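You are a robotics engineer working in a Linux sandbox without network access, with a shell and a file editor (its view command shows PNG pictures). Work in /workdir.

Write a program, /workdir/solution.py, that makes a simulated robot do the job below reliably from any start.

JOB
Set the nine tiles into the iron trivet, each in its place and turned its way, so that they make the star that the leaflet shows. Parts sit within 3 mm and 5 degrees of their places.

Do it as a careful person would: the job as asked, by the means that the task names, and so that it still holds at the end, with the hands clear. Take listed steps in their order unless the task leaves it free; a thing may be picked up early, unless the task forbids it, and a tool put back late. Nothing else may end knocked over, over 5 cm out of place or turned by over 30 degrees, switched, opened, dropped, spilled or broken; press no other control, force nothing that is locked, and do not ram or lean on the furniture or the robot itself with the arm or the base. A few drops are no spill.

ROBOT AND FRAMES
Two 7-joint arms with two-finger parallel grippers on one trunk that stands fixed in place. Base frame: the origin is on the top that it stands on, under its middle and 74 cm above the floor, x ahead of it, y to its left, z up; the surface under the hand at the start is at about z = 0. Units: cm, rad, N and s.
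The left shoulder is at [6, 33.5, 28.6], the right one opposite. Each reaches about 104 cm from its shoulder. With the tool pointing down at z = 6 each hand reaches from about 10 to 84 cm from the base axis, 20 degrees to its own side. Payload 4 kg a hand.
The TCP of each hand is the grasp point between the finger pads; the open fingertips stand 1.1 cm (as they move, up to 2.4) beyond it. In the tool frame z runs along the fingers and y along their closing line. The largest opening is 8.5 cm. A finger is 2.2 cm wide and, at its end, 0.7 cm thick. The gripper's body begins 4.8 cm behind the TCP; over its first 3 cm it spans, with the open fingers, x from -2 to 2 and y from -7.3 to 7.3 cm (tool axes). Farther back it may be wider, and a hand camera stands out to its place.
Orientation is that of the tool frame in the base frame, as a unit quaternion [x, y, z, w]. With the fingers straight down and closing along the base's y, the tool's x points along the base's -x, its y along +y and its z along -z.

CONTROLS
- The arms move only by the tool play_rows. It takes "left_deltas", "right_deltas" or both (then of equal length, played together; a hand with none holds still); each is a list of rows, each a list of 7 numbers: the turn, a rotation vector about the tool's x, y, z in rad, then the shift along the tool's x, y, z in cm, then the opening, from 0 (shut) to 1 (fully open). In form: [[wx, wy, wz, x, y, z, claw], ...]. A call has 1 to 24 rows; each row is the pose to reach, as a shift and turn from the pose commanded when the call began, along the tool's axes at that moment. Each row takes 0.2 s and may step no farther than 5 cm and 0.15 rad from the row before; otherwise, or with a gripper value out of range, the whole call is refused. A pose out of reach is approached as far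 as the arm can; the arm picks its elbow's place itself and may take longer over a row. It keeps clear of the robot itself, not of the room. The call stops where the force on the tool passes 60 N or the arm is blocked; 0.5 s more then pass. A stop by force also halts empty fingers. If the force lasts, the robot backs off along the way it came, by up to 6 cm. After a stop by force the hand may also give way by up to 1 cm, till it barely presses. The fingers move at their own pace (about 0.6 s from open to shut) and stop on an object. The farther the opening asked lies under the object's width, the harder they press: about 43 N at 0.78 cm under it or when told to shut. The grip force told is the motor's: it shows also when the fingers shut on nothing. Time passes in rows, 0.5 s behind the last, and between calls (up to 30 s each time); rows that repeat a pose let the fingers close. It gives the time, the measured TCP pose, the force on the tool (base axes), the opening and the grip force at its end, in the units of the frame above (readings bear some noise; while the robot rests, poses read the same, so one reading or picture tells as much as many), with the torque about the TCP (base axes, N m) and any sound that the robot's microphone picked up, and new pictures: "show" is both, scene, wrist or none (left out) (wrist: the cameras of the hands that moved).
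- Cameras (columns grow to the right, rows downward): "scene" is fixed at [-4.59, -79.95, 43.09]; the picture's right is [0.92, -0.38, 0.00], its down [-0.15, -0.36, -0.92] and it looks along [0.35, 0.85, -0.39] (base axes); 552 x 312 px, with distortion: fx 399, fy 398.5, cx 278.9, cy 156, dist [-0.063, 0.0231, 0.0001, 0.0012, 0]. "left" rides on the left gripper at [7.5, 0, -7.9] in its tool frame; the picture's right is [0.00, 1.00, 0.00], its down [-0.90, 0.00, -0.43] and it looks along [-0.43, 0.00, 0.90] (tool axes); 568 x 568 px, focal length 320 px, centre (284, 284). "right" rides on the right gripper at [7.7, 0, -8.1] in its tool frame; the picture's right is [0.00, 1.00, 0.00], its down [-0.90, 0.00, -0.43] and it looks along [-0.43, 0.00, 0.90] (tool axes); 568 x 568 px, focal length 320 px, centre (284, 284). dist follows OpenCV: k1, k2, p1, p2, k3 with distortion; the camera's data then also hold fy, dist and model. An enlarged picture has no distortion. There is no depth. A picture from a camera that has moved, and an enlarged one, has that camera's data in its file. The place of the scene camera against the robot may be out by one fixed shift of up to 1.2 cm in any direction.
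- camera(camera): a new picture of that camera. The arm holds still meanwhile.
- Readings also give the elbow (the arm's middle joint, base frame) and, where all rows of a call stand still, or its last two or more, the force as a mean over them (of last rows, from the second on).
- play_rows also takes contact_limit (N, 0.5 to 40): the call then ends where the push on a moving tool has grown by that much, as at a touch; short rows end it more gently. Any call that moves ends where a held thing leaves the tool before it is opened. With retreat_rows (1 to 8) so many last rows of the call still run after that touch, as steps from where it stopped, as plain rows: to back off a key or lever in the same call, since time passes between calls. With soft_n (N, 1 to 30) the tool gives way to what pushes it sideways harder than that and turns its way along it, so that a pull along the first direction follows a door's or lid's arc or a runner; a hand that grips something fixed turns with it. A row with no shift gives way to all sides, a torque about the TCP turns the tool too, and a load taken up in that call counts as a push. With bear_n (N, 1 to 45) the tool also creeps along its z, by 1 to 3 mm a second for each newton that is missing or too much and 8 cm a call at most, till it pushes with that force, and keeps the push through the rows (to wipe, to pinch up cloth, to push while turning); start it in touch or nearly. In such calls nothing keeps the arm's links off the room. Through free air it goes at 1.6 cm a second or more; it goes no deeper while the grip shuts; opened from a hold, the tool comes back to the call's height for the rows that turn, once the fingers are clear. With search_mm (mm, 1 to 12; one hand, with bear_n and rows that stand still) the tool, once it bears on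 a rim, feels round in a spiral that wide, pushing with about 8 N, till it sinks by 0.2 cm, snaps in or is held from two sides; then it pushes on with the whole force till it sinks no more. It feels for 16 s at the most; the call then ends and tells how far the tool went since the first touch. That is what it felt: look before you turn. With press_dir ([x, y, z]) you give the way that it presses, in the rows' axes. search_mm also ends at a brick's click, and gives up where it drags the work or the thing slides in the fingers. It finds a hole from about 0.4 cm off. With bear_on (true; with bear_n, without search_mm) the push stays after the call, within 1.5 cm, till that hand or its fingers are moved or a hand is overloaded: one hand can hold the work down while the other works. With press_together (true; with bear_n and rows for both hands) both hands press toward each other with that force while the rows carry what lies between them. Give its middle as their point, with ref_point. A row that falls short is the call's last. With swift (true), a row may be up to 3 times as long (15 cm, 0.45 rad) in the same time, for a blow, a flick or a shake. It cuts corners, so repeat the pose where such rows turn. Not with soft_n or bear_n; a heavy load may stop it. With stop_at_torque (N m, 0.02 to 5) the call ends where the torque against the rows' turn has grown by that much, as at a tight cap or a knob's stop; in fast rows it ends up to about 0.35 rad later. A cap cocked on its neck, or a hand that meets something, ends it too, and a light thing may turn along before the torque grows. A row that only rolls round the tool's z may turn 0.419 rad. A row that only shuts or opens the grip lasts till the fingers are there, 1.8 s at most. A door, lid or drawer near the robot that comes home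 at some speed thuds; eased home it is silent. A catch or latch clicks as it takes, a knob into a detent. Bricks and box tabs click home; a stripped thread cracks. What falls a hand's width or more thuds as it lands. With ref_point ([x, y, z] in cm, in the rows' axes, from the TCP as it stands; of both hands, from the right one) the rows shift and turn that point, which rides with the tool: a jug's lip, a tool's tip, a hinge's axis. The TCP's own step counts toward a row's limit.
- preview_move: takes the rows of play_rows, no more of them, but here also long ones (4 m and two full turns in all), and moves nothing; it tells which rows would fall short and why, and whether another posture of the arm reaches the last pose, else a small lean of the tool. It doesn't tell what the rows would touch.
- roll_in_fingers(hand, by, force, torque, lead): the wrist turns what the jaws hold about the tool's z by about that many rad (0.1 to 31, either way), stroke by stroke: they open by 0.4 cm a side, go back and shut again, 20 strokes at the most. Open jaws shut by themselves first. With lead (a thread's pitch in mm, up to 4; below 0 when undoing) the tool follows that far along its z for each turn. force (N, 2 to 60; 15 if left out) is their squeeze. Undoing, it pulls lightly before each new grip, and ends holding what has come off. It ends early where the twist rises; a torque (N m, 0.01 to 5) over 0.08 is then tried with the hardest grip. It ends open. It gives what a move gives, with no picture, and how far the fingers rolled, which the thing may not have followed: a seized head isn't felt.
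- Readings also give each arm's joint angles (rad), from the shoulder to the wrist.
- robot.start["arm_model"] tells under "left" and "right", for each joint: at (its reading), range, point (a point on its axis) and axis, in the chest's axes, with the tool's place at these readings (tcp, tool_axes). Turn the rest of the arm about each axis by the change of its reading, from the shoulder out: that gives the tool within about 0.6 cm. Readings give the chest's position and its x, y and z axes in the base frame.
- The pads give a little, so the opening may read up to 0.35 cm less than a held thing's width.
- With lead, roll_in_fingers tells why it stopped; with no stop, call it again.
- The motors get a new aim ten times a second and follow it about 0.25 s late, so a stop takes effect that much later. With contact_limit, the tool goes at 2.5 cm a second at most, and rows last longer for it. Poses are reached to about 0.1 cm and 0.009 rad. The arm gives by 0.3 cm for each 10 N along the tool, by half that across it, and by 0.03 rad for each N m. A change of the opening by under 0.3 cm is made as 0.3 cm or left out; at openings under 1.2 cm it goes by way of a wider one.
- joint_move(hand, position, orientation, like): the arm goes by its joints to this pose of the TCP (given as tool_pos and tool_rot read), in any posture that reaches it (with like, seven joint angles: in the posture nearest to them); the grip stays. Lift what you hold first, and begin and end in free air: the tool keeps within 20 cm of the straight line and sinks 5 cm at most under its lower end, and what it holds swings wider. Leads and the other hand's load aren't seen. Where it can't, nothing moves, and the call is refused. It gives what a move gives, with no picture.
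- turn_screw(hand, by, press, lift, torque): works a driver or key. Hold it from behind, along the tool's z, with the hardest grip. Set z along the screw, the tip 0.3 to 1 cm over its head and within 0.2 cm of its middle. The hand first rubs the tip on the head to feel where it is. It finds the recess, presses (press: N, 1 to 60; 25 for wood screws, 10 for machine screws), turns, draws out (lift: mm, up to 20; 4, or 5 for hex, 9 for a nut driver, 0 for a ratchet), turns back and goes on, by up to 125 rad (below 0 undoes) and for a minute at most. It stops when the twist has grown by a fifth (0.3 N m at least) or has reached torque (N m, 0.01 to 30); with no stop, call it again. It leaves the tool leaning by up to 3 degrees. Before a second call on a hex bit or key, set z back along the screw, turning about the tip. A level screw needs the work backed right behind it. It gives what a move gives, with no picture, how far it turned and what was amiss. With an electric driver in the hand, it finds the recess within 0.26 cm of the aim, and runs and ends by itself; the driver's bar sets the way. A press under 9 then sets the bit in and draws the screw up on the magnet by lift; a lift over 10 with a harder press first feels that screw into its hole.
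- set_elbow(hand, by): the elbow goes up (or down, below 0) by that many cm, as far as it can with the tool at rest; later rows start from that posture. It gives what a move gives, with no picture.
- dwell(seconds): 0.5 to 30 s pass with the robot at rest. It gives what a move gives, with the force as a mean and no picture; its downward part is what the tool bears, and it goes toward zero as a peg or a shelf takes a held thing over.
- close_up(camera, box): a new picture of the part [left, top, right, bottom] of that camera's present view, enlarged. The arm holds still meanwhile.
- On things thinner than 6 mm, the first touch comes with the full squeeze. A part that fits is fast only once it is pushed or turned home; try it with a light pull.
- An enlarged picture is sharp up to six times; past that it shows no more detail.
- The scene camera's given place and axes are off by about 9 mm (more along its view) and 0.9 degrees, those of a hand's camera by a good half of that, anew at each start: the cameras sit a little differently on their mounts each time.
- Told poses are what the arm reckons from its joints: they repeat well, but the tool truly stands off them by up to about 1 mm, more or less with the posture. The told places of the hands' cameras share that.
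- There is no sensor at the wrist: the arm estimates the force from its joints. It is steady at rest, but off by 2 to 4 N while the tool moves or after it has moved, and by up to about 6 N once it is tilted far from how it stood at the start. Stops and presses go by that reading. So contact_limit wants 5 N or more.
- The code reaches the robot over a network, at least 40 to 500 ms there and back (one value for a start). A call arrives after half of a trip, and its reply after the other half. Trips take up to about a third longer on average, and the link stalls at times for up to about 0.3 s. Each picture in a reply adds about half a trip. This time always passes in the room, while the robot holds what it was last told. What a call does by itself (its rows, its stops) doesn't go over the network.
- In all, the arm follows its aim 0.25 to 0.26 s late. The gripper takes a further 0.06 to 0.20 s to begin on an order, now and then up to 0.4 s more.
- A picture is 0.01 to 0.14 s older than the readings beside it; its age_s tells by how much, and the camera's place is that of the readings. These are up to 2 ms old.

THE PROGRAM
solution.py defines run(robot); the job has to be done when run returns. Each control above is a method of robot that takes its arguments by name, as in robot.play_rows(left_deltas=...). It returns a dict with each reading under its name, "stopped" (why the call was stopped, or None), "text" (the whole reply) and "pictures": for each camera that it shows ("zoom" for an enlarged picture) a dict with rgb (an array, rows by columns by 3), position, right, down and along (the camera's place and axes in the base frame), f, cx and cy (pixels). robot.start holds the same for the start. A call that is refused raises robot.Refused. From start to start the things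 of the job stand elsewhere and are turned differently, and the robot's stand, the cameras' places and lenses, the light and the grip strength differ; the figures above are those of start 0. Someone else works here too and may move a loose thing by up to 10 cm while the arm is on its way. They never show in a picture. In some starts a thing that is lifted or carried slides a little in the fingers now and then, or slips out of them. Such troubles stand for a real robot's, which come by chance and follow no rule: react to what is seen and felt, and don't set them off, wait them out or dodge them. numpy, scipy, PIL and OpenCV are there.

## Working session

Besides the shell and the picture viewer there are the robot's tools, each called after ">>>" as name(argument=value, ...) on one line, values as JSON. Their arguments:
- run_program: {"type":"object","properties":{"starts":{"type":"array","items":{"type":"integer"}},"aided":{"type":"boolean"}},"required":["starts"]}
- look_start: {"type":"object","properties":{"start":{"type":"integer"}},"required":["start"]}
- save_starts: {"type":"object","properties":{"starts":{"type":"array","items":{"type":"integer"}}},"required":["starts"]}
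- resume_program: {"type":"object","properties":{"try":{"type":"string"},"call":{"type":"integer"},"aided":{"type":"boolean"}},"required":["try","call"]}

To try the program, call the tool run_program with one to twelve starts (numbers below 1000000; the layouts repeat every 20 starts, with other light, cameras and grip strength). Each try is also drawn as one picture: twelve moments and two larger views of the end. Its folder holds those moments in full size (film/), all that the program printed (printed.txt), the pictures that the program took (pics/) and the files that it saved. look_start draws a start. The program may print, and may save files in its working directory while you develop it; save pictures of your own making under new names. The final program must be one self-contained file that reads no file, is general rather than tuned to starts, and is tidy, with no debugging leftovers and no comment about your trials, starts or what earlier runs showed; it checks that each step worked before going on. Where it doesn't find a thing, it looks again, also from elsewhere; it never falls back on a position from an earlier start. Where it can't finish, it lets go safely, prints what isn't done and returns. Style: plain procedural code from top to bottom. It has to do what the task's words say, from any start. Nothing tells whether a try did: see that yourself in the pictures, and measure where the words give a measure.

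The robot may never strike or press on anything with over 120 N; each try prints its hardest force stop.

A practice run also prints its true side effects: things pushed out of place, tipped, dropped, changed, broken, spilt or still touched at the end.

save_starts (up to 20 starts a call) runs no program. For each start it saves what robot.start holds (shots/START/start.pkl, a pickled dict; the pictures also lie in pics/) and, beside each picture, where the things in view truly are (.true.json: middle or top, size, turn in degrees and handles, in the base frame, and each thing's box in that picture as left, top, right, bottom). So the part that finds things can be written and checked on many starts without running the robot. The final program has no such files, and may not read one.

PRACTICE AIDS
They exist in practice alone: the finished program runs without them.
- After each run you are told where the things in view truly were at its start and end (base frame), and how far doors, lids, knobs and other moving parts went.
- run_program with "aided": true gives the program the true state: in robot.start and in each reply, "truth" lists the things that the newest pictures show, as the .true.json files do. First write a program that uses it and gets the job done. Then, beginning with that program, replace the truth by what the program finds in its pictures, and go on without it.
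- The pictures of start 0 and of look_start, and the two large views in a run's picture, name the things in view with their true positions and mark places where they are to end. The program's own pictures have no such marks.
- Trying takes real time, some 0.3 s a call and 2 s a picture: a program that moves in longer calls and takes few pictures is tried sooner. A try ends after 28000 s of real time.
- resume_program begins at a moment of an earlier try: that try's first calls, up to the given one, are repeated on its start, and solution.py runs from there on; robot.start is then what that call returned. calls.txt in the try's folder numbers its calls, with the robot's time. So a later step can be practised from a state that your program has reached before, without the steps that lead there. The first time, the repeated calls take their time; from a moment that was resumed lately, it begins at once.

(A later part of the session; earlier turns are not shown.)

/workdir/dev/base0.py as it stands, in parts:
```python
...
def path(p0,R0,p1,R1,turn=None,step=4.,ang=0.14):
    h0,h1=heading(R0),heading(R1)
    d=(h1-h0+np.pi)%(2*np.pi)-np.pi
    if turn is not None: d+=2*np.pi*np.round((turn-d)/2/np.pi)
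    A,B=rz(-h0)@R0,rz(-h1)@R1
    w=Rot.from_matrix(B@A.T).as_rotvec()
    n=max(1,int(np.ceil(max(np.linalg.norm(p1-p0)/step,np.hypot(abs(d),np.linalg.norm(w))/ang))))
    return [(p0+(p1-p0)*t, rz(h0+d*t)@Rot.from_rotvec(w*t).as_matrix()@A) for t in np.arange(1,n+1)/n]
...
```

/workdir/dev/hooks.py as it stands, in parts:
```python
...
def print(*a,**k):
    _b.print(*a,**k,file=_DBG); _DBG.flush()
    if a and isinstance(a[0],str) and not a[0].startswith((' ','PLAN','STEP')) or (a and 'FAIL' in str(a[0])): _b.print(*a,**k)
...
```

>>> run_program(starts=[13,14,15,16,17,18,19], aided=true)

```text
start 13: the program ran to its end; ended at 230 s after 150 calls; force stops 0; side effects: none; picture: runs/012_start13/film.png
truly, at the start (base frame, cm): iron trivet middle [26.5, 0.0, 0.9], turned -90.0 degrees; centre tile middle [29.0, -20.4, 1.6], turned -87.0 degrees; star point tile middle [23.5, 31.8, 1.6], turned -86.0 degrees; corner tile middle [24.0, 17.1, 1.6], turned 1.0 degrees; star point tile middle [35.2, 16.4, 1.6], turned 161.0 degrees; corner tile middle [25.1, -32.0, 1.6], turned 94.0 degrees; star point tile middle [40.9, -26.5, 1.6], turned 96.0 degrees; corner tile middle [33.7, 31.0, 1.6], turned 60.0 degrees; star point tile middle [33.6, -29.6, 1.6], turned -177.0 degrees; corner tile middle [36.8, -18.6, 1.6], turned -15.0 degrees; star trivet leaflet middle [54.0, -1.1, 13.3], turned -88.0 degrees; left tile board middle [27.0, 25.0, 0.4], turned -90.0 degrees; right tile board middle [29.0, -25.0, 0.4], turned -90.0 degrees
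truly, at the end (base frame, cm): iron trivet middle [26.5, 0.0, 0.9], turned -90.0 degrees; centre tile middle [26.5, 0.0, 1.9], turned -90.0 degrees; star point tile middle [19.9, 0.0, 1.9], turned 90.0 degrees; corner tile middle [33.2, 6.6, 1.9], turned 180.0 degrees; star point tile middle [26.5, 6.6, 1.9], turned 0.0 degrees; corner tile middle [20.0, -6.6, 1.9], turned 0.0 degrees; star point tile middle [26.5, -6.6, 1.9], turned -180.0 degrees; corner tile middle [19.9, 6.5, 1.9], turned -90.0 degrees; star point tile middle [33.0, 0.0, 1.9], turned -90.0 degrees; corner tile middle [33.1, -6.6, 1.9], turned 91.0 degrees; right tile board middle [29.0, -25.0, 0.4], turned -90.0 degrees; left tile board middle [27.0, 25.0, 0.4], turned -90.0 degrees
  PLAYFAIL travel right  [ 33.31 -16.4    7.98] err [  0.21 -16.4    2.33] F [-0.4, -1.7, 0.8] w 3.8 elb 64.42 q7 -0.541 t 65.3 stopped in row 8 (right hand): the held thing left the tool; the commanded pose is now the measured one 
  TRAVELFAIL right line_up [ 33.31 -16.4    7.98  -0.    -0.    -2.41] [33.1   0.    5.65  0.    0.   -1.57] [-0.01  0.56 -0.76  2.21  0.71  0.62 -0.54]
The red tile slipped out of the fingers.
All nine tiles sit in the trivet.
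cpu 3.143901418

start 14: the program ran to its end; ended at 202 s after 138 calls; force stops 0; side effects: none; picture: runs/012_start14/film.png
truly, at the start (base frame, cm): iron trivet middle [26.5, 0.0, 0.9], turned -90.0 degrees; centre tile middle [29.0, -20.4, 1.6], turned -87.0 degrees; star point tile middle [22.0, 29.6, 1.6], turned 4.0 degrees; corner tile middle [21.7, 17.7, 1.6], turned 157.0 degrees; star point tile middle [29.8, 35.6, 1.3], turned 9.0 degrees; corner tile middle [25.2, -33.2, 1.6], turned -138.0 degrees; corner tile middle [29.1, 28.7, 1.6], turned 90.0 degrees; star point tile middle [41.7, -32.8, 1.6], turned -147.0 degrees; corner tile middle [37.8, -20.4, 1.6], turned 178.0 degrees; star trivet leaflet middle [53.9, 0.5, 13.3], turned -89.0 degrees; right tile board middle [29.0, -25.0, 0.4], turned -90.0 degrees; left tile board middle [27.0, 25.0, 0.4], turned -90.0 degrees
truly, at the end (base frame, cm): iron trivet middle [26.5, 0.0, 0.9], turned -90.0 degrees; centre tile middle [26.5, 0.0, 1.9], turned -90.0 degrees; star point tile middle [26.5, -6.6, 1.9], turned 180.0 degrees; corner tile middle [33.1, 6.6, 1.9], turned 180.0 degrees; star point tile middle [19.9, 0.0, 1.9], turned 90.0 degrees; corner tile middle [20.0, 6.7, 1.9], turned -90.0 degrees; star point tile middle [26.4, 6.5, 1.9], turned 0.0 degrees; corner tile middle [19.9, -6.5, 1.9], turned 0.0 degrees; left tile board middle [27.0, 25.0, 0.4], turned -90.0 degrees; right tile board middle [29.0, -25.0, 0.4], turned -90.0 degrees
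All nine tiles sit in the trivet.
cpu 4.301357508

start 15: the program ran to its end; ended at 257 s after 156 calls; force stops 0; side effects: none; picture: runs/012_start15/film.png
truly, at the start (base frame, cm): iron trivet middle [28.6, 0.9, 0.9], turned -89.0 degrees; centre tile middle [29.0, -20.4, 1.6], turned -87.0 degrees; star point tile middle [21.9, 29.9, 1.6], turned 2.0 degrees; corner tile middle [21.6, 20.7, 1.6], turned -95.0 degrees; star point tile middle [29.0, 20.2, 1.6], turned 106.0 degrees; corner tile middle [22.8, -38.6, 0.8], turned -142.0 degrees; star point tile middle [20.2, -20.4, 1.6], turned -88.0 degrees; corner tile middle [31.7, 32.9, 1.6], turned 95.0 degrees; star point tile middle [38.4, -32.8, 1.6], turned -44.0 degrees; corner tile middle [37.3, -17.0, 1.6], turned -36.0 degrees; right tile board middle [29.0, -25.0, 0.4], turned -90.0 degrees; star trivet leaflet middle [54.0, 0.0, 13.3], turned -90.0 degrees; left tile board middle [26.8, 25.2, 0.4], turned -92.0 degrees
truly, at the end (base frame, cm): iron trivet middle [28.6, 0.9, 0.9], turned -89.0 degrees; centre tile middle [28.6, 0.9, 1.9], turned -89.0 degrees; star point tile middle [28.8, -5.7, 1.9], turned -178.0 degrees; corner tile middle [21.9, 7.4, 1.9], turned -89.0 degrees; star point tile middle [28.5, 7.5, 1.9], turned 1.0 degrees; corner tile middle [22.2, -5.8, 1.9], turned 1.0 degrees; star point tile middle [35.2, 1.0, 1.9], turned -89.0 degrees; corner tile middle [35.1, 7.5, 1.9], turned -179.0 degrees; star point tile middle [22.0, 0.8, 1.9], turned 91.0 degrees; corner tile middle [35.4, -5.6, 1.9], turned 91.0 degrees; left tile board middle [26.8, 25.2, 0.4], turned -92.0 degrees; right tile board middle [29.0, -25.0, 0.4], turned -90.0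 degrees
  PLAYFAIL pick_up right  [ 29.   -20.4    7.06] err [0.   0.   0.06] F [0.7, 2.5, -0.4] w 3.78 elb 62.3 q7 0.012 t 48.7 stopped in row 4 (right hand): the held thing left the tool; the commanded pose is now the measured one 
The yellow tile slipped out of the fingers.
All nine tiles sit in the trivet.
cpu 3.528768321

start 16: the program ran to its end; ended at 200 s after 128 calls; force stops 0; side effects: none; picture: runs/012_start16/film.png
truly, at the start (base frame, cm): iron trivet middle [26.5, 0.0, 0.9], turned -90.0 degrees; centre tile middle [34.8, -21.9, 1.6], turned 150.0 degrees; star point tile middle [22.0, 29.6, 1.6], turned 4.0 degrees; corner tile middle [22.0, 20.4, 1.6], turned -93.0 degrees; star point tile middle [29.9, 17.0, 1.6], turned -16.0 degrees; corner tile middle [20.8, -42.1, 0.8], turned 58.0 degrees; star point tile middle [20.2, -20.4, 1.6], turned -88.0 degrees; corner tile middle [33.5, 26.5, 1.6], turned 28.0 degrees; star point tile middle [33.6, -29.6, 1.6], turned -177.0 degrees; corner tile middle [40.0, -31.3, 1.6], turned -179.0 degrees; star trivet leaflet middle [54.0, 1.8, 13.3], turned -88.0 degrees; left tile board middle [27.0, 25.0, 0.4], turned -90.0 degrees; right tile board middle [29.0, -25.0, 0.4], turned -90.0 degrees
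truly, at the end (base frame, cm): iron trivet middle [26.5, 0.0, 0.9], turned -90.0 degrees; centre tile middle [26.5, 0.0, 1.9], turned 180.0 degrees; star point tile middle [19.9, 0.0, 1.9], turned 90.0 degrees; corner tile middle [33.0, -6.6, 1.9], turned 90.0 degrees; star point tile middle [26.5, 6.6, 1.9], turned 0.0 degrees; star point tile middle [26.5, -6.5, 1.9], turned 180.0 degrees; corner tile middle [19.9, 6.5, 1.9], turned -90.0 degrees; star point tile middle [33.1, 0.0, 1.9], turned -90.0 degrees; corner tile middle [33.1, 6.6, 1.9], turned -180.0 degrees; right tile board middle [29.0, -25.0, 0.4], turned -90.0 degrees; star trivet leaflet middle [54.0, 1.8, 13.3], turned -88.0 degrees; left tile board middle [27.0, 25.0, 0.4], turned -90.0 degrees
  TRAVELFAIL right park [33.06 -6.55  7.78  0.   -0.    1.57] [ 28.08 -61.65  24.     0.     0.     2.24] [-1.6  -0.97 -1.77  2.03 -1.08  1.16 -1.25]
Not finished, because no blue tile can be gripped. 1 tiles aren't set.
  PLAYFAIL travel left  [19.92  6.53 10.54] err [ -8.44 -55.21 -13.46] F [-1.2, 2.0, -0.2] w 5.43 elb 64.0 q7 -0.353 t 199.7  r_width: 5.43
right_grasp_force: 0.1
right_joint angles: [-1.599, -0.972, -1.772, 2.03, -1.082, 1.159, -1.25]
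right_elbow: [5.69, 2.1, 51.78]
left joints allow a turn about the tool's z of: [0.524, 0.0]
chest position: [0.0, 0.0, 28.58]
chest axes: [[1.0, 0.0, 0.0], [0.0, 1.0, 0.0], [0.0, 0.0, 1.0]]
  TRAVELFAIL left park [19.92  6.53 10.54  0.   -0.    1.57] [28.36 61.74 24.    0.    0.   -2.24] [ 0.31  0.58 -1.07  2.24  0.78  0.76 -0.35]
  TRAVELFAIL right park [33.06 -6.55  7.78  0.   -0.    1.57] [ 28.08 -61.65  24.     0.     0.     2.24] [-1.6  -0.97 -1.77  2.03 -1.08  1.16 -1.25]
cpu 2.864152958

start 17: the program ran to its end; ended at 224 s after 138 calls; force stops 0; side effects: none; picture: runs/012_start17/film.png
truly, at the start (base frame, cm): iron trivet middle [31.5, 5.0, 0.9], turned -90.0 degrees; centre tile middle [34.0, -15.4, 1.6], turned -87.0 degrees; star point tile middle [28.2, 33.8, 1.6], turned 4.0 degrees; corner tile middle [28.2, 22.1, 1.6], turned -153.0 degrees; star point tile middle [37.1, 20.3, 1.6], turned -113.0 degrees; corner tile middle [28.7, -28.5, 1.6], turned 180.0 degrees; star point tile middle [45.2, -28.9, 1.6], turned 92.0 degrees; corner tile middle [41.0, 34.2, 1.6], turned -5.0 degrees; star point tile middle [38.6, -24.6, 1.6], turned -177.0 degrees; corner tile middle [42.0, -17.8, 1.6], turned -79.0 degrees; star trivet leaflet middle [59.0, 5.0, 13.3], turned -90.0 degrees; left tile board middle [33.1, 29.2, 0.4], turned -90.0 degrees; right tile board middle [34.0, -20.0, 0.4], turned -90.0 degrees
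truly, at the end (base frame, cm): iron trivet middle [31.5, 5.0, 0.9], turned -90.0 degrees; centre tile middle [31.5, 5.0, 1.9], turned -90.0 degrees; star point tile middle [24.9, 5.0, 1.9], turned 91.0 degrees; corner tile middle [24.9, -1.6, 1.9], turned 0.0 degrees; star point tile middle [31.5, -1.6, 1.9], turned 180.0 degrees; corner tile middle [38.2, -1.6, 1.9], turned 90.0 degrees; star point tile middle [31.5, 11.6, 1.9], turned 0.0 degrees; corner tile middle [25.0, 11.5, 1.9], turned -90.0 degrees; star point tile middle [38.1, 4.9, 1.9], turned -90.0 degrees; corner tile middle [38.1, 11.6, 1.9], turned 180.0 degrees; left tile board middle [33.1, 29.2, 0.4], turned -90.0 degrees
All nine tiles sit in the trivet.
cpu 2.946371867

start 18: the program ran to its end; ended at 220 s after 128 calls; force stops 0; side effects: none; picture: runs/012_start18/film.png
truly, at the start (base frame, cm): iron trivet middle [26.5, 0.0, 0.9], turned -90.0 degrees; centre tile middle [29.0, -20.4, 1.6], turned -87.0 degrees; star point tile middle [22.0, 29.6, 1.6], turned 4.0 degrees; corner tile middle [24.7, 15.6, 1.6], turned -74.0 degrees; star point tile middle [23.6, 22.7, 1.6], turned -84.0 degrees; corner tile middle [22.5, -35.8, 1.3], turned -145.0 degrees; star point tile middle [40.3, -29.0, 1.6], turned 179.0 degrees; corner tile middle [29.5, 31.5, 1.6], turned -18.0 degrees; star point tile middle [32.1, -27.8, 1.6], turned -158.0 degrees; corner tile middle [37.8, -20.4, 1.6], turned 178.0 degrees; star trivet leaflet middle [50.4, 9.0, 13.3], turned -96.0 degrees; right tile board middle [29.0, -25.0, 0.4], turned -90.0 degrees; left tile board middle [27.0, 25.0, 0.4], turned -90.0 degrees
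truly, at the end (base frame, cm): iron trivet middle [26.5, 0.0, 0.9], turned -90.0 degrees; centre tile middle [26.5, 0.0, 1.9], turned -90.0 degrees; star point tile middle [19.9, 0.0, 1.9], turned 90.0 degrees; star point tile middle [26.5, -6.6, 1.9], turned 180.0 degrees; corner tile middle [22.5, -35.8, 1.3], turned -145.0 degrees; star point tile middle [26.5, 6.6, 1.9], turned 0.0 degrees; corner tile middle [20.0, 6.5, 1.9], turned -90.0 degrees; star point tile middle [33.1, 0.0, 1.9], turned -90.0 degrees; corner tile middle [33.2, 6.6, 1.9], turned 180.0 degrees; right tile board middle [29.0, -25.0, 0.4], turned -90.0 degrees; left tile board middle [27.0, 25.0, 0.4], turned -90.0 degrees
Not finished, because no blue tile can be gripped. 1 tiles aren't set.
cpu 2.722751209

start 19: the program ran to its end; ended at 215 s after 124 calls; force stops 0; side effects: none; picture: runs/012_start19/film.png
truly, at the start (base frame, cm): iron trivet middle [26.5, 0.0, 0.9], turned -90.0 degrees; centre tile middle [29.0, -20.4, 1.6], turned -87.0 degrees; star point tile middle [20.3, 29.6, 1.6], turned 7.0 degrees; corner tile middle [23.6, 22.6, 1.6], turned 73.0 degrees; star point tile middle [28.1, 15.4, 1.4], turned 94.0 degrees; corner tile middle [25.7, -35.4, 1.4], turned -109.0 degrees; star point tile middle [41.4, -33.9, 1.6], turned -22.0 degrees; corner tile middle [34.3, 33.7, 1.6], turned 64.0 degrees; star point tile middle [33.6, -29.6, 1.6], turned -177.0 degrees; corner tile middle [37.8, -20.4, 1.6], turned 178.0 degrees; star trivet leaflet middle [51.8, 12.3, 13.3], turned -85.0 degrees; right tile board middle [29.0, -25.0, 0.4], turned -90.0 degrees; left tile board middle [25.5, 25.3, 0.4], turned -87.0 degrees
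truly, at the end (base frame, cm): iron trivet middle [26.5, 0.0, 0.9], turned -90.0 degrees; centre tile middle [26.5, 0.1, 1.9], turned -90.0 degrees; star point tile middle [19.9, 0.0, 1.9], turned 90.0 degrees; corner tile middle [33.1, -6.6, 1.9], turned 90.0 degrees; star point tile middle [26.4, -6.6, 1.9], turned 180.0 degrees; corner tile middle [25.7, -35.4, 1.4], turned -109.0 degrees; star point tile middle [26.5, 6.7, 1.9], turned 0.0 degrees; corner tile middle [20.0, 6.6, 1.9], turned -90.0 degrees; star point tile middle [33.0, 0.0, 1.9], turned -90.0 degrees; corner tile middle [33.1, 6.6, 1.9], turned -180.0 degrees; right tile board middle [29.0, -25.0, 0.4], turned -90.0 degrees; star trivet leaflet middle [51.8, 12.3, 13.3], turned -85.0 degrees; left tile board middle [25.5, 25.3, 0.4], turned -87.0 degrees
  TRAVELFAIL right park [33.13 -6.67  7.74  0.   -0.   -1.57] [ 27.98 -61.58  24.     0.     0.     2.24] [-1.83 -0.67 -2.28  2.04 -0.73  0.78  1.58]
Not finished, because no blue tile can be gripped. 1 tiles aren't set.
  TRAVELFAIL right park [33.13 -6.67  7.74  0.   -0.   -1.57] [ 27.98 -61.58  24.     0.     0.     2.24] [-1.83 -0.67 -2.28  2.04 -0.73  0.78  1.58]
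cpu 2.784544954
```

```bash
cd /workdir && cut -c1-230 runs/011_start12/dbg.txt | grep -v "^  view" | head -90; echo; cut -c1-200 runs/012_start18/dbg.txt | grep -v "^  view"| tail -32
```

```text
STEP (0, 0)
PLAN yellow [ 29.   -20.4    2.35] tilt 0 right side 2 lean 0 6.6 cost 0.2 cpu 0.2
  play pick_up right guarded [ 29.03 -20.4    3.63] err [0.03 0.   0.03] F [-0.3, -1.7, 0.0] w 6.6 elb 60.19 q7 -0.166 t 47.0  
   held: off [-0.07 -0.04  0.12] tilt 0
  play put_in right guarded [26.54  0.07  3.94] err [0.   0.   0.05] F [0.0, 1.0, 2.2] w 4.8 elb 56.7 q7 -0.363 t 55.3  
   seat (0, 0) [0.05 1.57] 0
STEP (1, 0)
PLAN red [ 32.6  -27.6    2.35] tilt 0 right side 2 lean 0 6.6 cost 0.1 cpu 0.2
  play pick_up right guarded [ 32.57 -27.65   3.55] err [-0.03 -0.05 -0.05] F [-0.3, -0.5, 0.5] w 6.6 elb 61.9 q7 -0.312 t 64.6  
   held: off [-0.   -0.01 -0.02] tilt 0
  play put_in right guarded [33.13 -0.04  3.89] err [ 0.02 -0.04  0.04] F [-1.3, -1.1, 0.2] w 4.8 elb 54.98 q7 -0.168 t 73.3  
   seat (1, 0) [0.05 0.  ] 0
STEP (0, 1)
PLAN red [32.9  14.91  2.22] tilt 15 right side 2 lean 0 6.6 cost 0.3 cpu 0.1
  play pick_up right guarded [32.89 14.6   3.41] err [-0.01  0.02 -0.02] F [-1.4, 0.2, 0.3] w 6.6 elb 52.28 q7 -0.41 t 81.7  
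   held: off [-0.    0.05 -0.02] tilt 0
  play put_in right guarded [26.5   6.58  3.91] err [0.   0.03 0.06] F [-0.9, 1.9, -0.3] w 4.8 elb 48.1 q7 1.079 t 91.9  
   seat (0, 1) [0.11 0.  ] 0
STEP (0, -1)
PLAN red [ 39.5  -17.2    2.35] tilt 0 right side 1 lean 0 6.6 cost 0.7 cpu 0.1
  play pick_up right guarded [ 39.55 -17.16   3.58] err [ 0.05  0.04 -0.02] F [-0.2, -0.4, 0.7] w 6.6 elb 51.59 q7 1.014 t 100.5  
  PLAYFAIL travel right  [ 33.01 -11.86   7.99] err [ 6.51 -5.26  2.34] F [0.1, -0.1, -1.4] w 3.81 elb 50.3 q7 1.796 t 106.3 stopped in row 11 (right hand): the held thing left the tool; the commanded pose is now the measured one 
  TRAVELFAIL right line_up [ 33.01 -11.86   7.99   0.    -0.     0.51] [26.5  -6.6   5.65  0.    0.    1.57] [-0.17  1.04 -1.42  2.14  1.18  1.18  1.8 ]
The red tile slipped out of the fingers.
   seat (0, -1) [6.6  1.57] 0
PLAN red [ 34.5  -13.4    2.75] tilt 0 right side 0 lean 0 6.6 cost 0.4 cpu 0.1
  play pick_up right guarded [ 34.49 -13.38   4.01] err [-0.01  0.02  0.01] F [-0.2, -0.7, -1.3] w 6.6 elb 57.51 q7 0.227 t 115.5  
   held: off [-0.02 -0.02  0.59] tilt 11
   held: off [0.02 0.04 0.04] tilt 10
  PLAYFAIL put_in right guarded [26.55 -6.65  4.86] err [ 0.04 -0.03  0.46] F [0.3, -1.2, -1.2] w 4.8 elb 53.41 q7 1.026 t 126.7 stopped in row 4 (right hand): the force on the tool changed by as much as was asked; the commanded p
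   held: off [-0.   -0.06  0.62] tilt 11
   held: off [0.   0.   0.07] tilt 10
  PLAYFAIL put_in right guarded [26.51 -6.61  4.88] err [ 0.01 -0.07  0.42] F [-1.7, 0.3, 0.9] w 4.8 elb 53.41 q7 1.054 t 133.2 stopped in row 4 (right hand): the force on the tool changed by as much as was asked; the commanded po
   held: off [-0.01  0.04  0.67] tilt 10
   held: off [ 0.07 -0.03 -0.02] tilt 10
  PLAYFAIL put_in right guarded [26.54 -6.62  4.84] err [-0.01 -0.01  0.42] F [-0.4, -0.7, 2.5] w 4.8 elb 53.69 q7 1.051 t 139.7 stopped in row 4 (right hand): the force on the tool changed by as much as was asked; the commanded p
  PLAYFAIL let_go right guarded [26.5  -6.6   4.79] err [-0.05 -0.    2.39] F [-0.4, -0.3, -0.4] w 4.8 elb 53.91 q7 1.042 t 142.7 stopped in row 6 (right hand): the force on the tool changed by as much as was asked; the commanded 
   seat (0, -1) [0.11 0.  ] 0
STEP (-1, 0)
PLAN red [22.   29.6   2.35] tilt 0 right side 1 lean 0 6.6 cost 2.2 cpu 0.0
  play pick_up right guarded [22.11 29.59  3.63] err [ 0.11 -0.01  0.03] F [-0.4, -0.1, -0.2] w 6.6 elb 44.62 q7 -0.061 t 153.0  
  PLAYFAIL pick_up right  [22.11 29.63  7.03] err [0.11 0.03 0.03] F [-0.9, -0.1, -0.2] w 3.81 elb 46.0 q7 -0.045 t 156.3 stopped in row 4 (right hand): the held thing left the tool; the commanded pose is now the measured one 
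The red tile slipped out of the fingers.
   seat (-1, 0) [6.6  3.14] 0
PLAN red [22.1  29.6   2.35] tilt 0 left side 0 lean -0.3 6.6 cost 2.7 cpu 0.1
  play pick_up left guarded [22.67 29.66  3.83] err [-0.05  0.03 -0.  ] F [-0.1, 1.1, 0.5] w 6.64 elb 64.4 q7 -0.283 t 215.5  
  PLAYFAIL travel left  [21.55 18.31  7.93] err [ 1.65 17.69  2.05] F [0.9, 2.2, 0.7] w 3.85 elb 68.01 q7 -0.876 t 220.9 stopped in row 7 (left hand): the held thing left the tool; the commanded pose is now the measured one 
  TRAVELFAIL left line_up [21.55 18.31  7.93 -0.13  0.19 -2.5 ] [19.9   0.62  5.88 -0.3   0.   -1.57] [ 0.29  0.36 -0.22  2.48 -0.29  0.42 -0.88]
The red tile slipped out of the fingers.
   seat (-1, 0) [6.6  3.14] 0
PLAN red [21.1  23.3   2.35] tilt 0 left side 3 lean -0.3 6.6 cost 2.3 cpu 0.1
  play pick_up left guarded [21.21 22.7   3.8 ] err [-0.03  0.   -0.03] F [1.0, 0.9, 0.8] w 6.64 elb 64.01 q7 -0.185 t 230.3  
   held: off [ 0.03 -0.05  0.02] tilt 0
  play put_in left guarded [20.54 -0.02  4.15] err [0.04 0.03 0.07] F [-2.2, 1.5, 1.0] w 4.8 elb 60.89 q7 -0.906 t 239.9  
   seat (-1, 0) [0.05 0.  ] 0
STEP (1, 1)
PLAN blue [30.5  27.6   2.35] tilt 0 left side 0 lean 0 6.6 cost 0.5 cpu 0.2
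  play pick_up left guarded [30.47 27.61  3.62] err [-0.03  0.01  0.02] F [-0.4, 2.7, 1.8] w 6.6 elb 65.61 q7 -0.904 t 249.3  
  PLAYFAIL travel left  [31.36 20.53  8.03] err [-1.74 13.93  2.38] F [0.5, 1.0, -0.3] w 3.81 elb 67.51 q7 -0.197 t 255.5 stopped in row 13 (left hand): the held thing left the tool; the commanded pose is now the measured one 
  TRAVELFAIL left line_up [31.36 20.53  8.03  0.   -0.    2.6 ] [33.1   6.6   5.65  0.    0.    0.  ] [ 0.24  0.39 -0.27  2.34  0.26  0.43 -0.2 ]
The blue tile slipped out of the fingers.
   seat (1, 1) [6.6  1.57] 0
PLAN blue [31.3  21.4   2.35] tilt 0 left side 0 lean 0 6.6 cost 0.4 cpu 0.2
  play pick_up left guarded [31.35 21.37  3.63] err [ 0.05 -0.03  0.03] F [0.5, 1.8, 1.6] w 6.6 elb 65.11 q7 -0.428 t 262.3  
   held: off [0.   0.02 0.05] tilt 0
  play put_in left guarded [33.06  6.57  3.93] err [-0.04 -0.01  0.08] F [1.4, 1.9, 1.3] w 4.8 elb 57.69 q7 1.45 t 275.1  
   seat (1, 1) [0.05 0.  ] 0
STEP (1, -1)
PLAN blue [25.2  19.    2.35] tilt 0 left side 1 lean 0.1 6.6 cost 0.6 cpu 0.2
  play pick_up left guarded [25.45 19.07  3.71] err [0.04 0.03 0.01] F [-0.5, 1.1, -1.4] w 6.6 elb 61.52 q7 1.365 t 283.5  
   held: off [0.13 0.1  0.08] tilt 0
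  PLAYFAIL put_in left guarded [33.46 -6.66  4.46] err [0.01 0.04 0.51] F [-0.7, 2.6, 1.2] w 4.8 elb 51.81 q7 1.573 t 292.4 stopped in row 4 (left hand): the force on the tool changed by as much as was asked; the commanded pose no
   held: off [ 0.   -0.04  0.03] tilt 0
  play put_in left guarded [33.32 -6.56  4.02] err [0.   0.   0.07] F [-1.4, 2.2, 0.0] w 4.8 elb 51.7 q7 1.564 t 297.2  
   seat (1, -1) [0.05 0.  ] 0
STEP (-1, 1)
PLAN blue [ 23.7  -35.93   2.04] tilt 10 right side 2 lean -0.3 6.6 cost 2.5 cpu 1.3
  play pick_up right guarded [ 24.16 -35.81   3.59] err [-0.03  0.    0.03] F [0.6, -1.3, 0.0] w 6.6 elb 57.0 q7 -0.438 t 317.6  
   held: off [ 0.02  0.06 -0.06] tilt 1
  play put_in right guarded [19.87  7.18  4.12] err [ 0.03 -0.    0.04] F [2.2, -1.9, -0.5] w 4.8 elb 48.1 q7 -0.456 t 327.7  
   seat (-1, 1) [0.11 0.  ] 0
STEP (-1, -1)
PLAN blue [ 42.67 -29.1    2.23] tilt 13 right side 0 lean 0 6.6 cost 0.6 cpu 0.1
  play pick_up right guarded [ 42.98 -29.09   3.45] err [0.03 0.01 0.  ] F [-0.4, -1.6, -1.4] w 6.6 elb 59.9 q7 -2.363 t 342.1  
   held: off [0.03 0.01 0.01] tilt 1
  play put_in right guarded [19.87 -6.59  3.9 ] err [-0.   -0.    0.05] F [0.9, -0.1, 1.8] w 4.8 elb 63.2 q7 -1.943 t 352.6  
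   seat (-1, -1) [0.05 0.  ] 0
All nine tiles sit in the trivet.
cpu 5.542263178

  play pick_up right guarded [23.67 22.68  3.55] err [ 0.07 -0.02 -0.05] F [-0.8, 1.0, -0.1] w 6.64 elb 47.01 q7 -0.166 t 108.9  
   held: off [-0.01 -0.02  0.01] tilt 0
  play put_in right guarded [26.52 -6.61  3.91] err [0.01 0.01 0.06] F [1.4, 0.3, 3.9] w 4.8 elb 62.9 q7 -1.571 t 118.9  
   seat (0, -1) [0.05 0.  ] 0
STEP (-1, 0)
PLAN red [22.   29.6   2.35] tilt 0 right side 0 lean 0 6.6 cost 1.9 cpu 0.0
  play pick_up right guarded [21.95 29.54  3.49] err [-0.05 -0.06 -0.11] F [2.1, 0.0, -0.2] w 6.64 elb 46.7 q7 -1.531 t 129.1  
   held: off [ 0.04 -0.01 -0.01] tilt 0
  play put_in right guarded [19.92 -0.04  3.84] err [ 0.01 -0.   -0.01] F [1.6, 1.0, 0.9] w 4.8 elb 58.39 q7 -0.565 t 139.2  
   seat (-1, 0) [0.05 0.  ] 0
STEP (1, 1)
PLAN blue [ 37.8  -20.4    2.35] tilt 0 right side 3 lean 0 6.6 cost 0.2 cpu 0.1
  play pick_up right guarded [ 37.74 -20.34   3.59] err [-0.06  0.06 -0.01] F [1.2, 0.9, 0.5] w 6.64 elb 57.9 q7 0.108 t 147.9  
   held: off [-0.02 -0.02  0.02] tilt 0
  play put_in right guarded [33.14  6.64  3.92] err [0.02 0.02 0.07] F [0.4, -0.7, -0.5] w 4.8 elb 52.9 q7 -0.147 t 157.0  
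   seat (1, 1) [0.11 0.  ] 0
STEP (1, -1)
PLAN blue [24.7  15.6   2.35] tilt 0 right side 2 lean 0 6.6 cost 0.5 cpu 0.1
  play pick_up right guarded [24.74 15.59  3.59] err [ 0.04 -0.01 -0.01] F [1.3, 1.2, 0.7] w 6.64 elb 49.92 q7 -0.054 t 165.2  
   held: off [-0.02 -0.07  0.03] tilt 0
  play put_in right guarded [33.04 -6.61  3.91] err [0.01 0.01 0.06] F [0.6, 1.4, 0.5] w 4.8 elb 41.61 q7 2.714 t 177.9  
   seat (1, -1) [0.05 0.  ] 0
STEP (-1, 1)
PLAN blue [29.5  31.5   2.35] tilt 0 left side 0 lean -0.1 6.6 cost 1.2 cpu 0.1
  play pick_up left guarded [29.73 31.48  3.72] err [0.03 0.04 0.02] F [0.3, -0.2, 1.8] w 6.64 elb 65.3 q7 0.37 t 200.2  
   held: off [-0.06 -0.03  0.06] tilt 0
  play put_in left guarded [19.97  6.31  4.04] err [ 0.1  -0.01  0.09] F [0.9, 0.4, 5.1] w 4.8 elb 64.21 q7 0.227 t 209.8  
   seat (-1, 1) [0.15 0.  ] 0
STEP (-1, -1)
PLAN none
Not finished, because no blue tile can be gripped. 1 tiles aren't set.
cpu 2.722751209
```

```bash
cd /workdir && cat > dev/logs.py <<'E'
import pickle,glob,cv2,numpy as np
def runs(pat='0[01][9012]_start*'):
    out={}
    for d in sorted(glob.glob('/workdir/runs/'+pat)):
        if glob.glob(d+'/log.pkl') and d.split('/')[-1][:3]>='009': out[int(d.split('start')[-1])]=d
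    return dict(sorted(out.items()))
def load(d):
    L=pickle.load(open(d+'/log.pkl','rb'))
    return L
def pic(e):
    p=dict(e['pic']); p['rgb']=cv2.imdecode(p['rgb'],1); return p
def sheet(ims,cols,size,name='/workdir/tmp/a.png'):
    ims=[cv2.resize(i,(size,int(size*i.shape[0]/i.shape[1])),interpolation=cv2.INTER_AREA) for i in ims]
    while len(ims)%cols: ims.append(np.zeros_like(ims[0]))
    cv2.imwrite(name,np.vstack([np.hstack(ims[i:i+cols]) for i in range(0,len(ims),cols)])[...,::-1])
E
python - <<'E'
import sys; sys.path.insert(0,'dev')
from logs import *
R=runs(); print(R.keys())
L=load(R[3])
for i,e in enumerate(L): print(i,e['hand'],e['tag'][:2],end='; ')
sheet([pic(L[i])['rgb'] for i in (0,1,2,3,4,5,6,7,8,30,31,32)],4,480)
E
```

```text
dict_keys([0, 1, 2, 3, 4, 5, 6, 7, 8, 9, 10, 11, 12, 13, 14, 15, 16, 17, 18, 19])
0 left ['find_layout', 'run']; 1 right ['find_layout', 'run']; 2 left ['look_at', 'calibrate']; 3 left ['look_at', 'calibrate']; 4 right ['look_at', 'calibrate']; 5 right ['look_at', 'calibrate']; 6 right ['close_in', 'set_tile']; 7 right ['line_up', 'put_in']; 8 right ['put_in', 'set_tile']; 9 right ['close_in', 'set_tile']; 10 right ['line_up', 'put_in']; 11 right ['put_in', 'set_tile']; 12 right ['close_in', 'set_tile']; 13 right ['line_up', 'put_in']; 14 right ['put_in', 'set_tile']; 15 right ['close_in', 'set_tile']; 16 right ['line_up', 'put_in']; 17 right ['put_in', 'set_tile']; 18 right ['close_in', 'set_tile']; 19 right ['line_up', 'put_in']; 20 right ['put_in', 'set_tile']; 21 right ['close_in', 'set_tile']; 22 right ['line_up', 'put_in']; 23 right ['put_in', 'set_tile']; 24 right ['close_in', 'set_tile']; 25 right ['line_up', 'put_in']; 26 right ['put_in', 'set_tile']; 27 left ['close_in', 'set_tile']; 28 left ['line_up', 'put_in'];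 29 left ['put_in', 'set_tile']; 30 left ['close_in', 'set_tile']; 31 left ['line_up', 'put_in']; 32 left ['put_in', 'set_tile']; 
```

View /workdir/tmp/a.png

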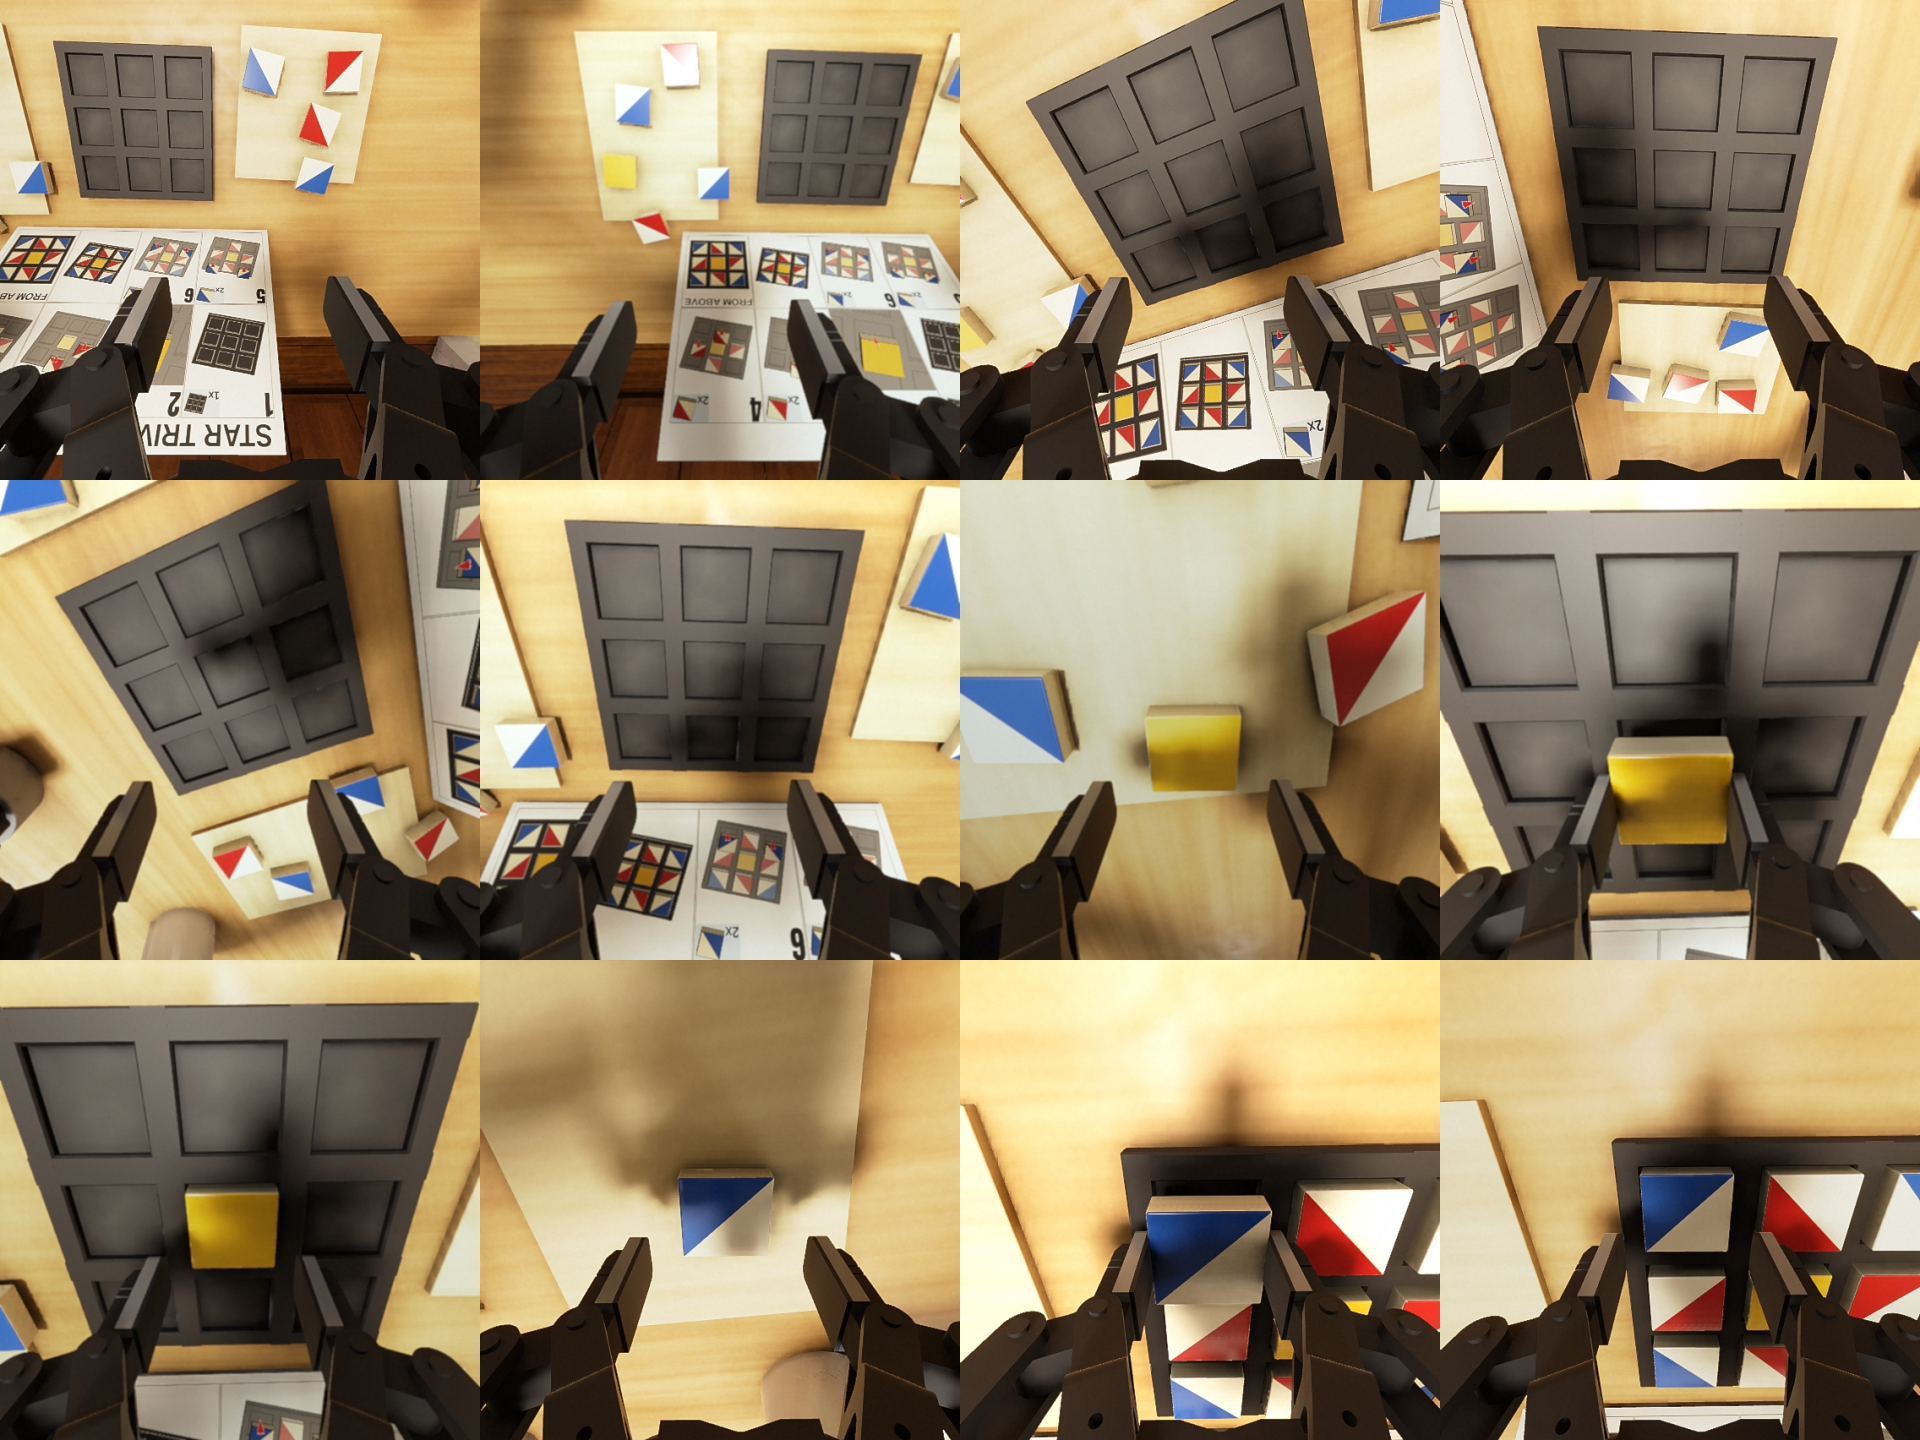

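```bash
cd /workdir && python - <<'E'
import sys; sys.path.insert(0,'dev')
from logs import *
R=runs()
ims=[]
for s,d in R.items():
    L=load(d); ims.append(pic(L[1])['rgb'])
sheet(ims,5,400)
E
```

```text
(no output)
```

View /workdir/tmp/a.png

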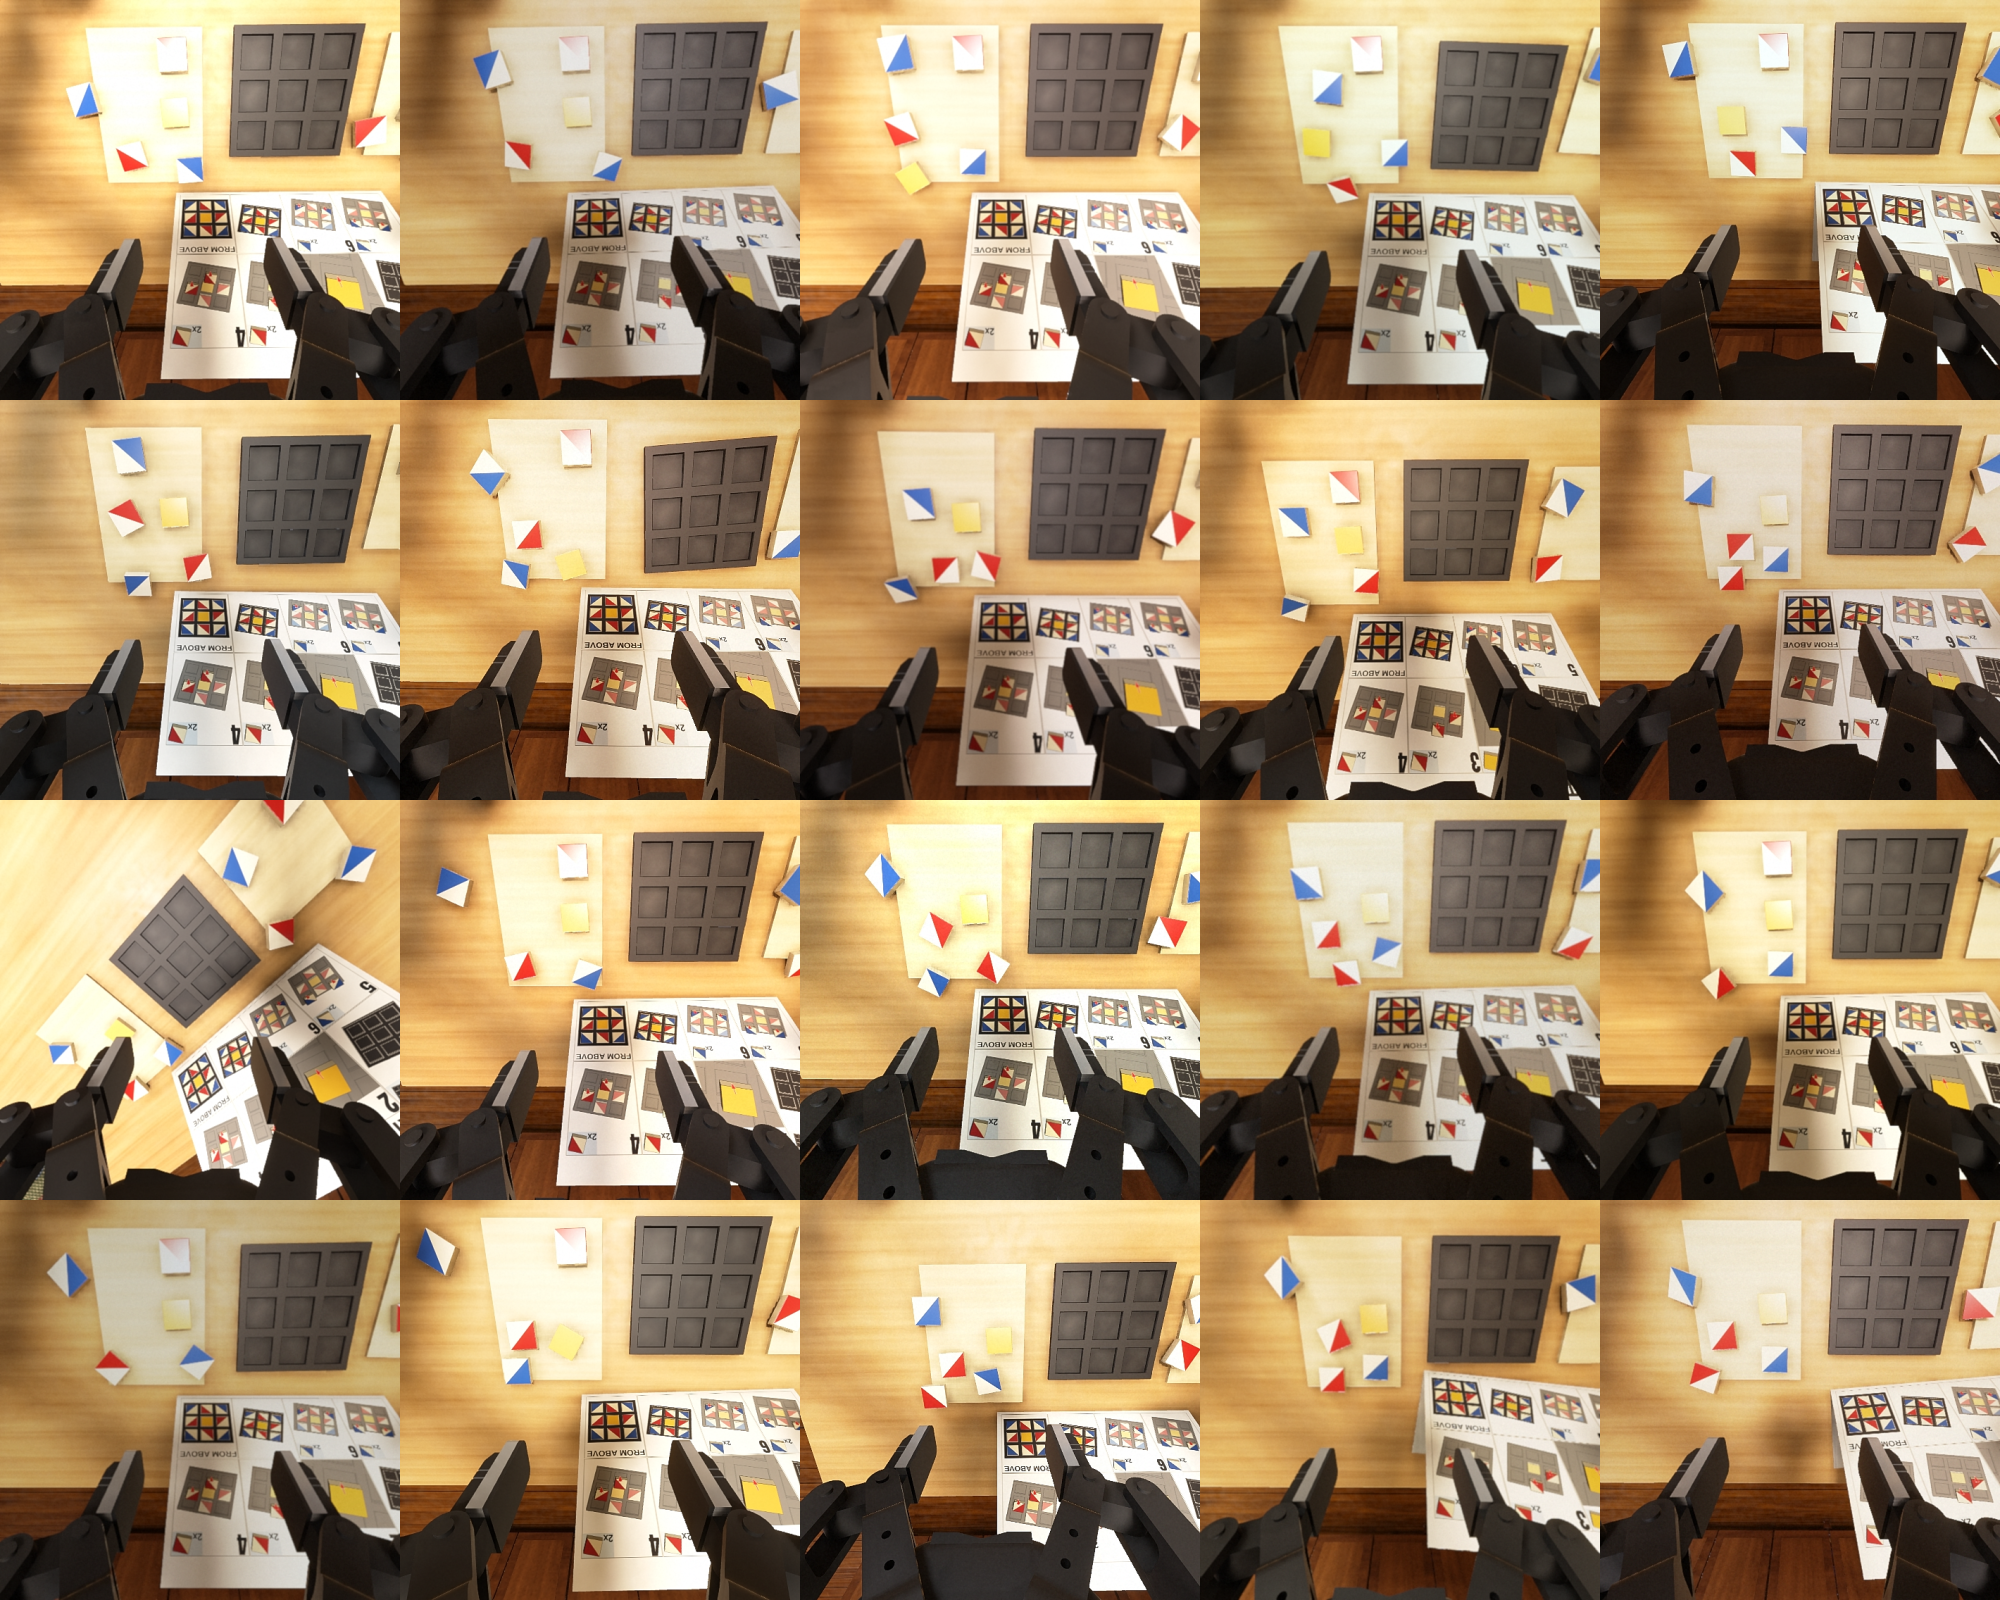

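```bash
cd /workdir && python - <<'E'
import sys; sys.path.insert(0,'dev')
from logs import *
R=runs()
ims=[];ims2=[]
for s,d in R.items():
    L=load(d)
    for i,e in enumerate(L):
        if e['tag'][0] in('close_in','line_up'):
            p=pic(e); im=p['rgb'][190:430,164:404].copy()
            cv2.putText(im,f"{s}.{i}",(2,18),0,.7,(0,160,0),2)
            (ims if e['tag'][0]=='close_in' else ims2).append(im)
print(len(ims),len(ims2))
sheet(ims,17,118); sheet(ims2,17,118,'tmp/b.png')
E
```

```text
186 189
```

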